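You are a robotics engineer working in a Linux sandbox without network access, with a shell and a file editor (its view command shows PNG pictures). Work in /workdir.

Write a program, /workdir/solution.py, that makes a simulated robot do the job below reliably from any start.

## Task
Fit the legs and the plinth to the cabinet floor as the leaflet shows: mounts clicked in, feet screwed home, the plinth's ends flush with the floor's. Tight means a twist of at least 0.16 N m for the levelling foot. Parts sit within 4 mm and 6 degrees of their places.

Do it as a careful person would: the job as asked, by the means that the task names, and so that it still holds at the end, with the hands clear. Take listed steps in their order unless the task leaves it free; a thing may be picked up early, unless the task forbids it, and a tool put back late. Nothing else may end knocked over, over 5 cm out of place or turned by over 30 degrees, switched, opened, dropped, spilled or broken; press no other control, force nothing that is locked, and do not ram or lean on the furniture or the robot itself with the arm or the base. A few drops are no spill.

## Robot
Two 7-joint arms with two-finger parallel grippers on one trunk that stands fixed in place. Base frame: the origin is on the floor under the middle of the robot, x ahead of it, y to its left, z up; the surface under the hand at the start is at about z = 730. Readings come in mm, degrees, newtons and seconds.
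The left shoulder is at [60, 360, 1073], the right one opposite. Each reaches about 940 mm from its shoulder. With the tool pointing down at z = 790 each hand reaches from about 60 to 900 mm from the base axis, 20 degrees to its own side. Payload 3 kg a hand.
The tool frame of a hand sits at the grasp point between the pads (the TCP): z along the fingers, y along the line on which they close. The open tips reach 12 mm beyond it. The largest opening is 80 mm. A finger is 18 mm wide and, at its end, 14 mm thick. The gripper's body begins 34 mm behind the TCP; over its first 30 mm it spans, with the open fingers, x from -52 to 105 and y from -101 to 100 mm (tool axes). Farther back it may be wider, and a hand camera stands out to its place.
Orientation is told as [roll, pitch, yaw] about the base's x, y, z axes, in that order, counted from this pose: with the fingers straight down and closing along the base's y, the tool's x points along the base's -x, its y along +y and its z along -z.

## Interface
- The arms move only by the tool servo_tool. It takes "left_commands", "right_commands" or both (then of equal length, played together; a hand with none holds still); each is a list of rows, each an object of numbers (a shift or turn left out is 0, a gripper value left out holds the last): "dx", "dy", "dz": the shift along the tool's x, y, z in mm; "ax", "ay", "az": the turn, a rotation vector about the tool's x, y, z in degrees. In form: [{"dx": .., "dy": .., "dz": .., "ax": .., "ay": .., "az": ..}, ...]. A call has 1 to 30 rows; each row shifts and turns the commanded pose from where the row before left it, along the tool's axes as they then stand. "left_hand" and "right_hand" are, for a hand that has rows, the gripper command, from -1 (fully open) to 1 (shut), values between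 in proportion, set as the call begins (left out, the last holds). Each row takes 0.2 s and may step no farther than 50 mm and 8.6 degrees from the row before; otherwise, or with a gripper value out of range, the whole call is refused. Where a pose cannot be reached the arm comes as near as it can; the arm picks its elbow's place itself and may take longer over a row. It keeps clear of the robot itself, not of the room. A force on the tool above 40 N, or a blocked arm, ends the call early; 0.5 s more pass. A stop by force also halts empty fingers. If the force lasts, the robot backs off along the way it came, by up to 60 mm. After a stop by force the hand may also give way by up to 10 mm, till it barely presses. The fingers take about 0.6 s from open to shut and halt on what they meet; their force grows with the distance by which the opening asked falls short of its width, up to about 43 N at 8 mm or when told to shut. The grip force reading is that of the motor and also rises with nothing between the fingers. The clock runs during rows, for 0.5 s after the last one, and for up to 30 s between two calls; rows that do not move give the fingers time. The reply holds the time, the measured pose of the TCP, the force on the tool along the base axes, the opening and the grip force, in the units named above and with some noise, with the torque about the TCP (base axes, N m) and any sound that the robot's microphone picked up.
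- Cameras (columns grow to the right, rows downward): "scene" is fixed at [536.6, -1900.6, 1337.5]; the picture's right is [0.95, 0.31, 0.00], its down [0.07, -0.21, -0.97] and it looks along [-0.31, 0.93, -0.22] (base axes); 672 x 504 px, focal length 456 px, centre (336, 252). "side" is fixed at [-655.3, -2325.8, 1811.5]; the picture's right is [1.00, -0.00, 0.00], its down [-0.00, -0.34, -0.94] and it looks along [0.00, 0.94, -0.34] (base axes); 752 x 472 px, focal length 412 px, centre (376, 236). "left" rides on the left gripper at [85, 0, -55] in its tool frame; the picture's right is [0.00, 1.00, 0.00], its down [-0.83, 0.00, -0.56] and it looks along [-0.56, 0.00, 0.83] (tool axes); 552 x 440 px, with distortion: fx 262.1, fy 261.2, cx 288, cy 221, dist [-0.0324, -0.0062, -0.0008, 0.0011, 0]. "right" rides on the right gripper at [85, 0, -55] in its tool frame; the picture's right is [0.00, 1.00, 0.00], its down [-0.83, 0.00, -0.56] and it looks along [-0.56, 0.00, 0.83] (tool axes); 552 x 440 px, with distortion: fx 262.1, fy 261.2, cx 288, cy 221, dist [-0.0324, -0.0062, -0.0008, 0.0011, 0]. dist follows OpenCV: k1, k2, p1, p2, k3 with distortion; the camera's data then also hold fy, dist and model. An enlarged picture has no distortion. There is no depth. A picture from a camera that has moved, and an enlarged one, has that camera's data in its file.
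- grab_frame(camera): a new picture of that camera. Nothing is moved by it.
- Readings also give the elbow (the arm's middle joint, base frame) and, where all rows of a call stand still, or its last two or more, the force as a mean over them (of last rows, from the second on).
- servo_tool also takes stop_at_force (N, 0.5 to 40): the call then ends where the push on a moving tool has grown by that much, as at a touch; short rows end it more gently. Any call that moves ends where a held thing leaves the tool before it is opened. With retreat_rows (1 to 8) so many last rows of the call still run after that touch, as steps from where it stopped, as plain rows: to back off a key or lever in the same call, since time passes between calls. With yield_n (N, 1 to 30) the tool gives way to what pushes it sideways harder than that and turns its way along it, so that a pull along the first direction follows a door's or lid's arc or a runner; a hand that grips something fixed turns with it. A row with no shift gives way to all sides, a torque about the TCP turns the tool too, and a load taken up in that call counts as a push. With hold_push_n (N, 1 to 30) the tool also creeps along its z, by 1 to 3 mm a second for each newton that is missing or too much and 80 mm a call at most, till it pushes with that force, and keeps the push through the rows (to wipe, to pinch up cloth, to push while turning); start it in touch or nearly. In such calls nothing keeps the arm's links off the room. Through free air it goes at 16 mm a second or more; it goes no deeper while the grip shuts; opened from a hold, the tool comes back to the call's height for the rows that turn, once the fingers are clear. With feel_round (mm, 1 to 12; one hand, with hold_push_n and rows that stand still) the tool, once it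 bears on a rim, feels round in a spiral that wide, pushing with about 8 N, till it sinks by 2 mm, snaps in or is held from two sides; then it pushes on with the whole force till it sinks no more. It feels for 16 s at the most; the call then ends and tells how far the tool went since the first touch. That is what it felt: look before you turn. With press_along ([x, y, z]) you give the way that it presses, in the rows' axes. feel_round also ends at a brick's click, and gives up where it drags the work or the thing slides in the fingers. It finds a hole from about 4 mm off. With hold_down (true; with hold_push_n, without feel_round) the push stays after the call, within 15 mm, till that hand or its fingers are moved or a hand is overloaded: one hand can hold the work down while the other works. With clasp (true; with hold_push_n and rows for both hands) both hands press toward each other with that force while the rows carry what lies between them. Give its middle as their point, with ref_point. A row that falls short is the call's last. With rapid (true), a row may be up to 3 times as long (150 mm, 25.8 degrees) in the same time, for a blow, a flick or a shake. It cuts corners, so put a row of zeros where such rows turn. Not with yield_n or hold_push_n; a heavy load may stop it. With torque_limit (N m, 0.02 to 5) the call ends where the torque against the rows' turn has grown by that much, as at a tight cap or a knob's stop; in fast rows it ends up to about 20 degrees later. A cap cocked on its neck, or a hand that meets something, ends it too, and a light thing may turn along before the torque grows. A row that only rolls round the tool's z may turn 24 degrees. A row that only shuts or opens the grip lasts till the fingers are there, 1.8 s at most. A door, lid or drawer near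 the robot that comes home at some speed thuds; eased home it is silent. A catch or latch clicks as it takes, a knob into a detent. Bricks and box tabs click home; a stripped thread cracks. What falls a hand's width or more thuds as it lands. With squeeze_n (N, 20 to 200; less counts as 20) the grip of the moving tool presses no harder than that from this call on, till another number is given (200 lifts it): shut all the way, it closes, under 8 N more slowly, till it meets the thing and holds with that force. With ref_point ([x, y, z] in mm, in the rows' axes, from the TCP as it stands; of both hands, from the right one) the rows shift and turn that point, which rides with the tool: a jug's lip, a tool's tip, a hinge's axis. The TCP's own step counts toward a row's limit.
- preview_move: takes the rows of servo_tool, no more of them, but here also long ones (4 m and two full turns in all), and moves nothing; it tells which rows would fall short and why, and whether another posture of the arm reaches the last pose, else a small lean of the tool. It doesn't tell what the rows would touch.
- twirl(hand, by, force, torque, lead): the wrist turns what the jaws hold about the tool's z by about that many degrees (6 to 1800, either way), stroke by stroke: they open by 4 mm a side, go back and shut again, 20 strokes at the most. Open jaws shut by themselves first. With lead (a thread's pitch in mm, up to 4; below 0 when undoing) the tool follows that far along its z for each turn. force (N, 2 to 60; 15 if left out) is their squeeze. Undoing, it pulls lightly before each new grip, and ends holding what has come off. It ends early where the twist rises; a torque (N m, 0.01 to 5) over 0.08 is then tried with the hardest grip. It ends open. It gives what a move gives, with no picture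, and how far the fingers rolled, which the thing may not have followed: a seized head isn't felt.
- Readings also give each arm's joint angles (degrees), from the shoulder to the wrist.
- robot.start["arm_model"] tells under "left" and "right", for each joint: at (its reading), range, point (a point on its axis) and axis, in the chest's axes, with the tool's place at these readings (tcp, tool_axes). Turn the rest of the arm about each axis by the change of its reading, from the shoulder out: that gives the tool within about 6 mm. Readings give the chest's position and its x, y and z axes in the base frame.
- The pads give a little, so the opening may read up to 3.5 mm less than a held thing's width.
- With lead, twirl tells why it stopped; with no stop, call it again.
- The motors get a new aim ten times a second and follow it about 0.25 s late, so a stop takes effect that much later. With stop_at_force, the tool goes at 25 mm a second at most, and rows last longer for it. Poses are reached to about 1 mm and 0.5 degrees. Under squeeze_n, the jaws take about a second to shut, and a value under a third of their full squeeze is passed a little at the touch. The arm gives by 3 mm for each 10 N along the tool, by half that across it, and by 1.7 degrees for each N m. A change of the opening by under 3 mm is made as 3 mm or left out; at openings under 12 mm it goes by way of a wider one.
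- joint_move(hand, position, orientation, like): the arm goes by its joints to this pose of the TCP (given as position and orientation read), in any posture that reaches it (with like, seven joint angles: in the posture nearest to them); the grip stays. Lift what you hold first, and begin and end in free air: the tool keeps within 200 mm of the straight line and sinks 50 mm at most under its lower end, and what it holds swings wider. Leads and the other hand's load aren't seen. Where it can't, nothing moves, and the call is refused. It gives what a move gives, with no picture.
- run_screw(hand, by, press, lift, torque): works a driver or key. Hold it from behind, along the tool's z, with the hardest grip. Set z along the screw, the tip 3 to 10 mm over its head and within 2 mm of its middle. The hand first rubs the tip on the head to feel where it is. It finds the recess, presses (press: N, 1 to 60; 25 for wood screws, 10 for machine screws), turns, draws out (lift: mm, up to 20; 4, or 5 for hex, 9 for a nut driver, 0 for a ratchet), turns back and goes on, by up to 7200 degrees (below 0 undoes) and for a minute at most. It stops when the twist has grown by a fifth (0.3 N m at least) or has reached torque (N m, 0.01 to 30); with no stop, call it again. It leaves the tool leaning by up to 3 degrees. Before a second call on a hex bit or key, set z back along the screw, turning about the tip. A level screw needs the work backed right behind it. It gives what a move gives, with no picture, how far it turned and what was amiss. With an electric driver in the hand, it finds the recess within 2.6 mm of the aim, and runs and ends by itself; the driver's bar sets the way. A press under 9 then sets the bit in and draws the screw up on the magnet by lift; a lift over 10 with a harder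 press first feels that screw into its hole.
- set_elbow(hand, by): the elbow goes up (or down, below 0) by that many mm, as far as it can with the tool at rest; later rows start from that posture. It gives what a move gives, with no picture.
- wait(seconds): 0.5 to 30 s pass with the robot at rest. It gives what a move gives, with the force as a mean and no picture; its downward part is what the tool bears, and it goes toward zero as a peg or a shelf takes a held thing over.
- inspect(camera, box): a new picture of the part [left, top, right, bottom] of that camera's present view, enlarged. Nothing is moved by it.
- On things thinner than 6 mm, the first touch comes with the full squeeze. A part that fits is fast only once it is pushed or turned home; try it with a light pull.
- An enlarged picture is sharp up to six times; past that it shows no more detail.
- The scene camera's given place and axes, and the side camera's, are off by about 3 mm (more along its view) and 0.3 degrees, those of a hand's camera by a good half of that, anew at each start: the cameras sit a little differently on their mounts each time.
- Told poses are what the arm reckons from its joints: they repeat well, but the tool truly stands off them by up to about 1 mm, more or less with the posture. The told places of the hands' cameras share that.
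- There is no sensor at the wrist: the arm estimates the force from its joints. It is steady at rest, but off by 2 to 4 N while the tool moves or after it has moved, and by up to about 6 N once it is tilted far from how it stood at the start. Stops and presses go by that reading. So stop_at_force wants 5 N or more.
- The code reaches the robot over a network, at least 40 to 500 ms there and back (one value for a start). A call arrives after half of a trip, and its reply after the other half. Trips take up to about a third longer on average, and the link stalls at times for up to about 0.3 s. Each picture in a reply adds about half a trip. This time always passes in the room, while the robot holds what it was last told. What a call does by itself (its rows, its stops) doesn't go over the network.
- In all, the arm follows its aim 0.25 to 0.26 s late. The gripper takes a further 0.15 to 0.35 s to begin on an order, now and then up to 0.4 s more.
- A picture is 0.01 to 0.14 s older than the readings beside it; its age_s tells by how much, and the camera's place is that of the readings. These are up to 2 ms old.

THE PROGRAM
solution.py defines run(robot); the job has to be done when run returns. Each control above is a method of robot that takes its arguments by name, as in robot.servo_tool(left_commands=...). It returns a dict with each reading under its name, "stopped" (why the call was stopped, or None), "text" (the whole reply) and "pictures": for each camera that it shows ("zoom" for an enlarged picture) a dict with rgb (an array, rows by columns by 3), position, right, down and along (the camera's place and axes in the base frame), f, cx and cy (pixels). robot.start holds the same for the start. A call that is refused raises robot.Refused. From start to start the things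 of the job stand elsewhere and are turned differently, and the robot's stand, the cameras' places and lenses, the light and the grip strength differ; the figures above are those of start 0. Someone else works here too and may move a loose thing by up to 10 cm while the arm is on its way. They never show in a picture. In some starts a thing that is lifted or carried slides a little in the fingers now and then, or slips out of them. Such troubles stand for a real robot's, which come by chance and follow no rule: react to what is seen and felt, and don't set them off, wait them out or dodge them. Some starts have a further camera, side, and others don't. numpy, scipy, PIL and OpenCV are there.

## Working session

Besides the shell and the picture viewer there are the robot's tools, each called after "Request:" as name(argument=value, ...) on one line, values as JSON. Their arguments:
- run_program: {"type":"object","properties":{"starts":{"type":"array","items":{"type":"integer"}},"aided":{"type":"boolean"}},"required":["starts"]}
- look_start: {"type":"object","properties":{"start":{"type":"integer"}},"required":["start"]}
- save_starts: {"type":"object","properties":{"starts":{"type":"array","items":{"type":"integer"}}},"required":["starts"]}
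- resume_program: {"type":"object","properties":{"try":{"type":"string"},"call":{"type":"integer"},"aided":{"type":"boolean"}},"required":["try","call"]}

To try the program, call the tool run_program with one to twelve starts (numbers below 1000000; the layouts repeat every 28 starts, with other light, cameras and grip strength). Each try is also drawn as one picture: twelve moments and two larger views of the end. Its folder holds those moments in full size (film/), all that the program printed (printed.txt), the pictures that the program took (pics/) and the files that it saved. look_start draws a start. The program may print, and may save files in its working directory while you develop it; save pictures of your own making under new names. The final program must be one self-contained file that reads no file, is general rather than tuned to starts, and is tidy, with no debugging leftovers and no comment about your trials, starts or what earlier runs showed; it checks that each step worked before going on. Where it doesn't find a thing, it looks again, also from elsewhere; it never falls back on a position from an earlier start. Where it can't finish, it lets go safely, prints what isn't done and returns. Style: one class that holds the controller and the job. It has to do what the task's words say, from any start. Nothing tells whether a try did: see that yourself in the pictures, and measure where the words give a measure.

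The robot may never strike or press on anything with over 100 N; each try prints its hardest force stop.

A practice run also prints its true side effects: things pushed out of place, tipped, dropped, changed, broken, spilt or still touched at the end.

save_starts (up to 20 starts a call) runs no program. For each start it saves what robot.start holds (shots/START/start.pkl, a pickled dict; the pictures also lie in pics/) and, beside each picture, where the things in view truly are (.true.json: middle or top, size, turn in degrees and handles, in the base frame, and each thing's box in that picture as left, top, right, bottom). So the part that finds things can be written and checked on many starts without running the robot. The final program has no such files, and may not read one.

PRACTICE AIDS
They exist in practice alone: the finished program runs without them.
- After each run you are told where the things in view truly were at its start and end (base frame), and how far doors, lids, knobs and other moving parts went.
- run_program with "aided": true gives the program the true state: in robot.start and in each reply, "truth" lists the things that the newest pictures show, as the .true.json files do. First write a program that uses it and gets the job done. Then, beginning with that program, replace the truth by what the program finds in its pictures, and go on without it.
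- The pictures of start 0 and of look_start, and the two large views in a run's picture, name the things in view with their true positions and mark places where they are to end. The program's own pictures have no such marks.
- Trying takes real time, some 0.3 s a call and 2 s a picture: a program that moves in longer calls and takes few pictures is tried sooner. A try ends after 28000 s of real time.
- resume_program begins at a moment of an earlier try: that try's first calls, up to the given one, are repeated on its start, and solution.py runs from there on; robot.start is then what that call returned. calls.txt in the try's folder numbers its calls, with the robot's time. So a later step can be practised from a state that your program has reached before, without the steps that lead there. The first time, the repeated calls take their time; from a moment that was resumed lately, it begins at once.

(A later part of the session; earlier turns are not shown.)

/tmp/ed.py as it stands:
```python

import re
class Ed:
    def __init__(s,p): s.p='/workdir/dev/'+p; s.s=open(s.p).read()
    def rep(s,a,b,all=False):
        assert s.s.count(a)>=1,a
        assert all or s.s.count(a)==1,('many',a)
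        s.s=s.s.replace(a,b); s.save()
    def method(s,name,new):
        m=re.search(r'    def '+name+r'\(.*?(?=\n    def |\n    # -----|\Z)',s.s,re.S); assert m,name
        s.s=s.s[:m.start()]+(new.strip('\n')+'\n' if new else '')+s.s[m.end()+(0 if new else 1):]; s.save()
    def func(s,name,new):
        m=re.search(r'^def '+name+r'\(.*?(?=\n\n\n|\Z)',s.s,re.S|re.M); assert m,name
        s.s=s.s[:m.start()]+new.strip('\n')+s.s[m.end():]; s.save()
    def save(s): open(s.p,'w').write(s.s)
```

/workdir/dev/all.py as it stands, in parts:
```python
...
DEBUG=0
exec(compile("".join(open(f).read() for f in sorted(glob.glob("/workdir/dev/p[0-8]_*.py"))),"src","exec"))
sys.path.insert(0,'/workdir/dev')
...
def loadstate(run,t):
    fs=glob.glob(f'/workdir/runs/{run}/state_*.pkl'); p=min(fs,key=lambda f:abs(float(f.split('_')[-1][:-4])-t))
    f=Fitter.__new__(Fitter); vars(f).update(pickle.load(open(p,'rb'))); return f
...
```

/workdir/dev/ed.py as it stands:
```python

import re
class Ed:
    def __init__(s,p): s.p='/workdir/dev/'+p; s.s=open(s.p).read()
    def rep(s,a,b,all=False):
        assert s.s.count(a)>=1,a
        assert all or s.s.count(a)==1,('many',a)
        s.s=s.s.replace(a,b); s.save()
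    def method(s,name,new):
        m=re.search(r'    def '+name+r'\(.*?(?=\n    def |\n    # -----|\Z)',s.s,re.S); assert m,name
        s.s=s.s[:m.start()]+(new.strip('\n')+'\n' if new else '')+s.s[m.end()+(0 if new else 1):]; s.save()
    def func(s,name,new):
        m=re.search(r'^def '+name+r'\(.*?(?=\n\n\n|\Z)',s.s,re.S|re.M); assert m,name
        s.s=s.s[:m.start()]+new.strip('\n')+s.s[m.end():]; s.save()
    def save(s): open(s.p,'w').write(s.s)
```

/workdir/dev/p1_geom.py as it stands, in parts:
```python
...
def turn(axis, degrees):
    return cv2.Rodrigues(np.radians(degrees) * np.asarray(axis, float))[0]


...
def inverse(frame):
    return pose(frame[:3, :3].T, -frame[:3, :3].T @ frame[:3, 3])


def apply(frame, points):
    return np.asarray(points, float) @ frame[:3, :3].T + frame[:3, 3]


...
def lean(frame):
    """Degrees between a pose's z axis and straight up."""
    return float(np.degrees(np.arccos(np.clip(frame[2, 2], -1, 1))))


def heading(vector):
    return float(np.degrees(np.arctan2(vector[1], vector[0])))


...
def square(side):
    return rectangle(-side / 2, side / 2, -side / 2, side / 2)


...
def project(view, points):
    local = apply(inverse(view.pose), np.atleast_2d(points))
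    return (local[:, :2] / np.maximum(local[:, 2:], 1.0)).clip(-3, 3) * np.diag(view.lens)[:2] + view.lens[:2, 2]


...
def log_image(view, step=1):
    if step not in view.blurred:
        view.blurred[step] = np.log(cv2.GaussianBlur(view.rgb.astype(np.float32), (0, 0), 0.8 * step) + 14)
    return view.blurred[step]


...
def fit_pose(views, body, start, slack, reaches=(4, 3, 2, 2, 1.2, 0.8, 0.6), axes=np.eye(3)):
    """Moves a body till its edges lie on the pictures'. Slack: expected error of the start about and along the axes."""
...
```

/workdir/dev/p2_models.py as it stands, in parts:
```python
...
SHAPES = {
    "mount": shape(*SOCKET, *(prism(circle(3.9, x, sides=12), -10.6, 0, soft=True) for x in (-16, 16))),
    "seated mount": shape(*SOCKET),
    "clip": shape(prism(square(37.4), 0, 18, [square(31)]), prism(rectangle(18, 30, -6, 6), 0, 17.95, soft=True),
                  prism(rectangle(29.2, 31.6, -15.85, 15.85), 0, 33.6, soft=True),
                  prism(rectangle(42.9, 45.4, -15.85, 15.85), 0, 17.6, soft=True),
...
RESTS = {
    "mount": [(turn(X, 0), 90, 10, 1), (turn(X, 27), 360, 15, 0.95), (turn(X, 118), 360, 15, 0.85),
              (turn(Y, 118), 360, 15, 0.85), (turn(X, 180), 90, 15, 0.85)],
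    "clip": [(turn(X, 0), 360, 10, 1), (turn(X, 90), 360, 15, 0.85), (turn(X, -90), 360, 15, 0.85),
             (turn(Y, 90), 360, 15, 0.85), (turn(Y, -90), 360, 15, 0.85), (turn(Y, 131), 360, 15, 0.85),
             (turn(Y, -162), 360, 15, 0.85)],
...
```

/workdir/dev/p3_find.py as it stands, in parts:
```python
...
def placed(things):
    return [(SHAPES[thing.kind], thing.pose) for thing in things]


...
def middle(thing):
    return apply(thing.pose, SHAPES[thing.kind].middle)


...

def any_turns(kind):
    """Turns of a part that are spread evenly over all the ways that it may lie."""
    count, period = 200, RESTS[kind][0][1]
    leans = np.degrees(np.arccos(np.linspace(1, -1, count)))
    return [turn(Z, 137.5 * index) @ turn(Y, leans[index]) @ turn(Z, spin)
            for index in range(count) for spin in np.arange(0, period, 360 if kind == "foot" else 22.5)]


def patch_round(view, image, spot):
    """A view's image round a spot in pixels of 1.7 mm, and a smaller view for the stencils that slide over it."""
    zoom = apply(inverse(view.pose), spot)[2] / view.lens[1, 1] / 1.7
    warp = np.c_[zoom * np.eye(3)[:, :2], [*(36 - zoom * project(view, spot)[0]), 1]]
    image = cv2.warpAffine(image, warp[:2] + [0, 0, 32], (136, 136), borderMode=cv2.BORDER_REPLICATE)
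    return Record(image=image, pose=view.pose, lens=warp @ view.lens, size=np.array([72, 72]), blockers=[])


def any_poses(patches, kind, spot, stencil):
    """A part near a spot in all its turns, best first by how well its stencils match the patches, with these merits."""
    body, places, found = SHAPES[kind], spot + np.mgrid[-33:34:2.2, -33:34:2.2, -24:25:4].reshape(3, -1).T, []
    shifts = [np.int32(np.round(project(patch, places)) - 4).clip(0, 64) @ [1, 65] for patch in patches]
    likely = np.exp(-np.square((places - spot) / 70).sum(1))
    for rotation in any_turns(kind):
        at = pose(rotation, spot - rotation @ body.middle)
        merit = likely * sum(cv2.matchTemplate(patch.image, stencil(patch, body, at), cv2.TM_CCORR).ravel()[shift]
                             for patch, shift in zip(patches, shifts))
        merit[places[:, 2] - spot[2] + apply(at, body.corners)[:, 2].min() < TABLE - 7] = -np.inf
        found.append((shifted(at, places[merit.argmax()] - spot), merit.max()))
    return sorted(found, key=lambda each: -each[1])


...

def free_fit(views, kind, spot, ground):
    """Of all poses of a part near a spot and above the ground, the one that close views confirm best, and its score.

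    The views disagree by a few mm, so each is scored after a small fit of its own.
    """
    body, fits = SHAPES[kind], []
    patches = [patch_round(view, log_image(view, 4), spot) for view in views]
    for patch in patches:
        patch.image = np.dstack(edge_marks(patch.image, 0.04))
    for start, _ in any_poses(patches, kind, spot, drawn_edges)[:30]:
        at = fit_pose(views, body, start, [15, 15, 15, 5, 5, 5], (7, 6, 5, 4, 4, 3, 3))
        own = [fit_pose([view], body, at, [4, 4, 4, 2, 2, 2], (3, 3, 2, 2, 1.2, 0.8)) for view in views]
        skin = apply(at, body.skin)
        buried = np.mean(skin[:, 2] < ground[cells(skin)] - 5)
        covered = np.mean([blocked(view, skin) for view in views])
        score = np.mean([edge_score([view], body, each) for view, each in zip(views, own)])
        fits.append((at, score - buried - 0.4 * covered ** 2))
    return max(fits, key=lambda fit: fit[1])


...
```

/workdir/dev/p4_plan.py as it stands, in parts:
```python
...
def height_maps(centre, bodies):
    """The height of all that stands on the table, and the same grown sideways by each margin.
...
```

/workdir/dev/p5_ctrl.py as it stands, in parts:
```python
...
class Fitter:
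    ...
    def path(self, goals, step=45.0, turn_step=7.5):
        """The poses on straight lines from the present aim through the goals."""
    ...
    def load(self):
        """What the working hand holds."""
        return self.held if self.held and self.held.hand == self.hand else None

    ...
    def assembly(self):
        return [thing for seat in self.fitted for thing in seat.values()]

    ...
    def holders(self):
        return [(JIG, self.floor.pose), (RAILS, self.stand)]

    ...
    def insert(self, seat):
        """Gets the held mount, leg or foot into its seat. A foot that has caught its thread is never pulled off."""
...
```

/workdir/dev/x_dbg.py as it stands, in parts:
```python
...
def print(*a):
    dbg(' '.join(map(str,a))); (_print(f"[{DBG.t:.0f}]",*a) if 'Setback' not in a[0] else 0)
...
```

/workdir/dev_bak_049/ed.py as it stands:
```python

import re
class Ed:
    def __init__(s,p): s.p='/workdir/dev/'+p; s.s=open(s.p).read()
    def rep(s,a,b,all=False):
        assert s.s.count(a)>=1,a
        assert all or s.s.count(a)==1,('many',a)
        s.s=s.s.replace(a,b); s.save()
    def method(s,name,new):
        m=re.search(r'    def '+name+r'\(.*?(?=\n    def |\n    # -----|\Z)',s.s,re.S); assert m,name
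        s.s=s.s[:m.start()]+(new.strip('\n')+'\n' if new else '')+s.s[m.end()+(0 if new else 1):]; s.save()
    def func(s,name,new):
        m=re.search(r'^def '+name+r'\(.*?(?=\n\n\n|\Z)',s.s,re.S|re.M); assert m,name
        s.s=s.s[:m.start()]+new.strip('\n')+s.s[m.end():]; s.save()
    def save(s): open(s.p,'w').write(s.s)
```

```bash
cd /workdir; cat > /tmp/e2.py <<'E'
import sys; sys.path.insert(0,'/workdir/dev')
from ed import Ed
e=Ed('p3_find.py')
e.func('any_turns','''
def any_turns(kind):
    """Turns of a part that are spread evenly over all the ways that it may lie; the plinth lies about lengthwise."""
    if kind == "plinth":
        return [turn(Z, yaw) @ turn(X, pitch) @ turn(Y, roll)
                for yaw, pitch, roll in product(range(-36, 37, 4), (0, -6, 6), range(-90, 90, 15))]
    count, period = 200, RESTS[kind][0][1]
    leans = np.degrees(np.arccos(np.linspace(1, -1, count)))
    return [turn(Z, 137.5 * index) @ turn(Y, leans[index]) @ turn(Z, spin)
            for index in range(count) for spin in np.arange(0, period, 360 if kind == "foot" else 22.5)]
''')
e.func('patch_round','''
def patch_round(view, image, spot, scale=1.0):
    """A view's image round a spot in pixels of 1.7 mm, and a smaller view for the stencils that slide over it."""
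    zoom = apply(inverse(view.pose), spot)[2] / view.lens[1, 1] / 1.7 / scale
    warp = np.c_[zoom * np.eye(3)[:, :2], [*(36 - zoom * project(view, spot)[0]), 1]]
    image = cv2.warpAffine(image, warp[:2] + [0, 0, 32], (136, 136), borderMode=cv2.BORDER_REPLICATE)
    return Record(image=image, pose=view.pose, lens=warp @ view.lens, size=np.array([72, 72]), blockers=[])
''')
e.rep('''def any_poses(patches, kind, spot, stencil):''','''def any_poses(patches, kind, spot, stencil, scale=1.0):''')
e.rep('''    body, places, found = SHAPES[kind], spot + np.mgrid[-33:34:2.2, -33:34:2.2, -24:25:4].reshape(3, -1).T, []
''','''    body, offsets, found = SHAPES[kind], np.mgrid[-33:34:2.2, -33:34:2.2, -24:25:4].reshape(3, -1).T, []
    places, likely = spot + scale * offsets, np.exp(-np.square(offsets / 70).sum(1))
''')
e.rep('''    likely = np.exp(-np.square((places - spot) / 70).sum(1))
''','')
e.rep('''def free_fit(views, kind, spot, ground):''','''def free_fit(views, kind, spot, ground, scale=1.0):''')
e.rep('''    patches = [patch_round(view, log_image(view, 4), spot) for view in views]''','''    patches = [patch_round(view, log_image(view, 4 if scale == 1 else 2), spot, scale) for view in views]''')
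e.rep('''any_poses(patches, kind, spot, drawn_edges)[:30]:
        at = fit_pose(views, body, start, [15, 15, 15, 5, 5, 5], (7, 6, 5, 4, 4, 3, 3))''','''any_poses(patches, kind, spot, drawn_edges, scale)[:30]:
        at = fit_pose(views, body, start, [15, 15, 15, 5, 5, 5], (7 * scale, 6 * np.sqrt(scale), 5, 4, 4, 3, 3))''')
E
python3 /tmp/e2.py; cat > /tmp/pl4.py <<'E'
import sys,re,ast; sys.path.insert(0,'/workdir/dev')
exec(open('/workdir/dev/all.py').read())
for n in sys.argv[1:]:
    r=f'0{n}_start33'
    views=pickle.load(open(f'/workdir/runs/{r}/views.pkl','rb')); f=loadstate(r,9999)
    tr=ast.literal_eval(open(f'/workdir/runs/{r}/printed.txt').read().splitlines()[-1][7:])[0]
    print(r,tr['centre'],tr['yaw']+90,tr['tilt'])
    ground=height_maps(middle(f.floor), f.holders()[:1] + placed([f.floor]))[0]
    for v in views: v.blockers+=placed(f.assembly())
    for dx in (-160,0,150):
        t=time.time()
        spot=middle(f.floor)+[dx,0,40]
        near=sorted(views,key=lambda v:np.linalg.norm(project(v,spot)[0]-v.size/2))[:4]
        at,score=free_fit(near,'plinth',spot,ground,2.7)
        print('   ',dx,round(score,2),np.round(apply(at,SHAPES['plinth'].middle)),round(heading(at[:3,1])-90),round(lean(at)),f'{time.time()-t:.0f}s',flush=True)
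E
(python3 /tmp/pl4.py 51 52 53 54 > /tmp/o1 2>&1 &  python3 /tmp/pl4.py 55 56 57 58 > /tmp/o2 2>&1; wait); cat /tmp/o1 /tmp/o2
```

```text
051_start33 [572.0, 319.0, 794.0] -16.0 31
    -160 0.3 [432. 257. 792.] -2 59 15s
    0 0.71 [571. 319. 794.] -15 30 15s
    150 0.44 [718. 255. 792.] 1 55 15s
052_start33 [582.0, 252.0, 798.0] 1.0 0
    -160 0.5 [510. 228. 783.] 0 72 15s
    0 0.57 [595. 256. 807.] 1 64 15s
    150 0.5 [668. 266. 796.] 1 48 15s
053_start33 [385.0, 249.0, 735.0] 1.0 90
    -160 0.8 [385. 246. 735.] 1 90 14s
    0 0.42 [514. 268. 805.] 0 60 15s
    150 0.43 [718. 256. 792.] 1 55 15s
054_start33 [508.0, 250.0, 804.0] 0.0 1
    -160 0.48 [452. 236. 787.] 0 41 15s
    0 0.62 [507. 250. 799.] 0 7 15s
    150 0.41 [721. 241. 851.] 0 32 15s
055_start33 [508.0, 247.0, 804.0] 0.0 0
    -160 0.54 [510. 249. 812.] 0 7 14s
    0 0.64 [509. 247. 811.] 0 5 15s
    150 0.42 [718. 258. 792.] 1 55 15s
056_start33 [716.0, 283.0, 778.0] 4.0 0
    -160 0.3 [433. 274. 793.] 0 62 14s
    0 0.58 [676. 273. 815.] 5 80 15s
    150 0.44 [706. 257. 780.] 4 14 15s
057_start33 [757.0, 275.0, 753.0] 16.0 103
    -160 0.29 [456. 245. 824.] 1 18 15s
    0 0.38 [652. 263. 825.] 0 74 15s
    150 0.71 [756. 276. 752.] 16 77 14s
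058_start33 [588.0, 260.0, 858.0] 2.0 90
    -160 0.47 [480. 248. 849.] 1 63 15s
    0 0.56 [638. 250. 779.] 2 74 15s
    150 0.46 [721. 260. 851.] 0 32 15s
```

```bash
cd /workdir && wc -l dev/p*.py && cat dev/build.sh && diff -r dev dev_bak_049 | head -300
```

```text
   316 dev/p1_geom.py
    97 dev/p2_models.py
   298 dev/p3_find.py
   183 dev/p4_plan.py
  1117 dev/p5_ctrl.py
   117 dev/p6_plinth.py
    45 dev/p7_work.py
     4 dev/p9_run.py
  2177 total
#!/bin/sh
# build.sh            : debug build      build.sh final : clean build      build.sh file.py : experiment instead of p9
cd /workdir
if [ "$1" = final ]; then cat dev/p[0-9]_*.py | grep -v '#DBG' > solution.py
elif [ -n "$1" ]; then cat dev/p[0-8]_*.py dev/x_dbg.py "$1" > solution.py
else cat dev/p[0-8]_*.py dev/x_dbg.py dev/p9_run.py > solution.py; fi
python3 -m py_compile solution.py && rm -rf __pycache__
Only in dev: e_pl.py
diff -r dev/p3_find.py dev_bak_049/p3_find.py
226,229c226
<     """Turns of a part that are spread evenly over all the ways that it may lie; the plinth lies about lengthwise."""
<     if kind == "plinth":
<         return [turn(Z, yaw) @ turn(X, pitch) @ turn(Y, roll)
<                 for yaw, pitch, roll in product(range(-36, 37, 4), (0, -6, 6), range(-90, 90, 15))]
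---
>     """Turns of a part that are spread evenly over all the ways that it may lie."""
236c233
< def patch_round(view, image, spot, scale=1.0):
---
> def patch_round(view, image, spot):
238c235
<     zoom = apply(inverse(view.pose), spot)[2] / view.lens[1, 1] / 1.7 / scale
---
>     zoom = apply(inverse(view.pose), spot)[2] / view.lens[1, 1] / 1.7
244c241
< def any_poses(patches, kind, spot, stencil, scale=1.0):
---
> def any_poses(patches, kind, spot, stencil):
246,247c243
<     body, offsets, found = SHAPES[kind], np.mgrid[-33:34:2.2, -33:34:2.2, -24:25:4].reshape(3, -1).T, []
<     places, likely = spot + scale * offsets, np.exp(-np.square(offsets / 70).sum(1))
---
>     body, places, found = SHAPES[kind], spot + np.mgrid[-33:34:2.2, -33:34:2.2, -24:25:4].reshape(3, -1).T, []
248a245
>     likely = np.exp(-np.square((places - spot) / 70).sum(1))
271c268
< def free_fit(views, kind, spot, ground, scale=1.0):
---
> def free_fit(views, kind, spot, ground):
277c274
<     patches = [patch_round(view, log_image(view, 4 if scale == 1 else 2), spot, scale) for view in views]
---
>     patches = [patch_round(view, log_image(view, 4), spot) for view in views]
280,281c277,278
<     for start, _ in any_poses(patches, kind, spot, drawn_edges, scale)[:30]:
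<         at = fit_pose(views, body, start, [15, 15, 15, 5, 5, 5], (7 * scale, 6 * np.sqrt(scale), 5, 4, 4, 3, 3))
---
>     for start, _ in any_poses(patches, kind, spot, drawn_edges)[:30]:
>         at = fit_pose(views, body, start, [15, 15, 15, 5, 5, 5], (7, 6, 5, 4, 4, 3, 3))
diff -r dev/p4_plan.py dev_bak_049/p4_plan.py
131c131
<         spots += [(7, 5), (-7, 5), (7, 10.5), (-7, 10.5)]
---
>         spots += [(7, 5), (-7, 5), (7, 10.5), (-7, 10.5)] + [(0, 15), (0, 18), (0, 20)] * (thing.kind == "leg")
diff -r dev/p5_ctrl.py dev_bak_049/p5_ctrl.py
37c37
<         self.fitted, self.pushed_from, self.clip_looks = [{} for _ in SEATS], [], []
---
>         self.fitted = [{} for _ in SEATS]
629d628
<             self.setbacks.append(self.tool())
735,736c734
<                 returns = sum(apart(end, spot) < apart(middle(thing), spot) < 130 for spot in self.pushed_from)
<                 outcome = clutter[cells(end)][0] / 3 + max(far - 740, 0) / 5 - length / 20 + 10 * returns
---
>                 outcome = clutter[cells(end)][0] / 3 + max(far - 740, 0) / 5 - length / 20
752d749
<             self.pushed_from.append(middle(thing))
diff -r dev/p6_plinth.py dev_bak_049/p6_plinth.py
15,16c15,16
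<         options = [(bearing / 10 + slope / 30 + away / 200, viewpoint(target, away, slope, -bearing * SIDE[viewer]))
<                    for slope, bearing, away in product((35, 45, 55, 65), (0, 25, 35, 45, 58), (330, 400))]
---
>         options = [(bearing / 15 + slope / 30 + away / 200, viewpoint(target, away, slope, -bearing * SIDE[viewer]))
>                    for slope, bearing, away in product((35, 45, 55, 65), (22, 32, 45, 58), (330, 400))]
35,37c35
<                 self.clip_looks.append(Record(tool=tool, sure=sure, error=(seen - clip)[:3, 3]))
<                 alike = [look for look in self.clip_looks if angle(look.tool, tool) < 3]
<                 return shifted(at, -max(alike, key=lambda look: look.sure).error)
---
>                 return shifted(at, (clip - seen)[:3, 3])
```

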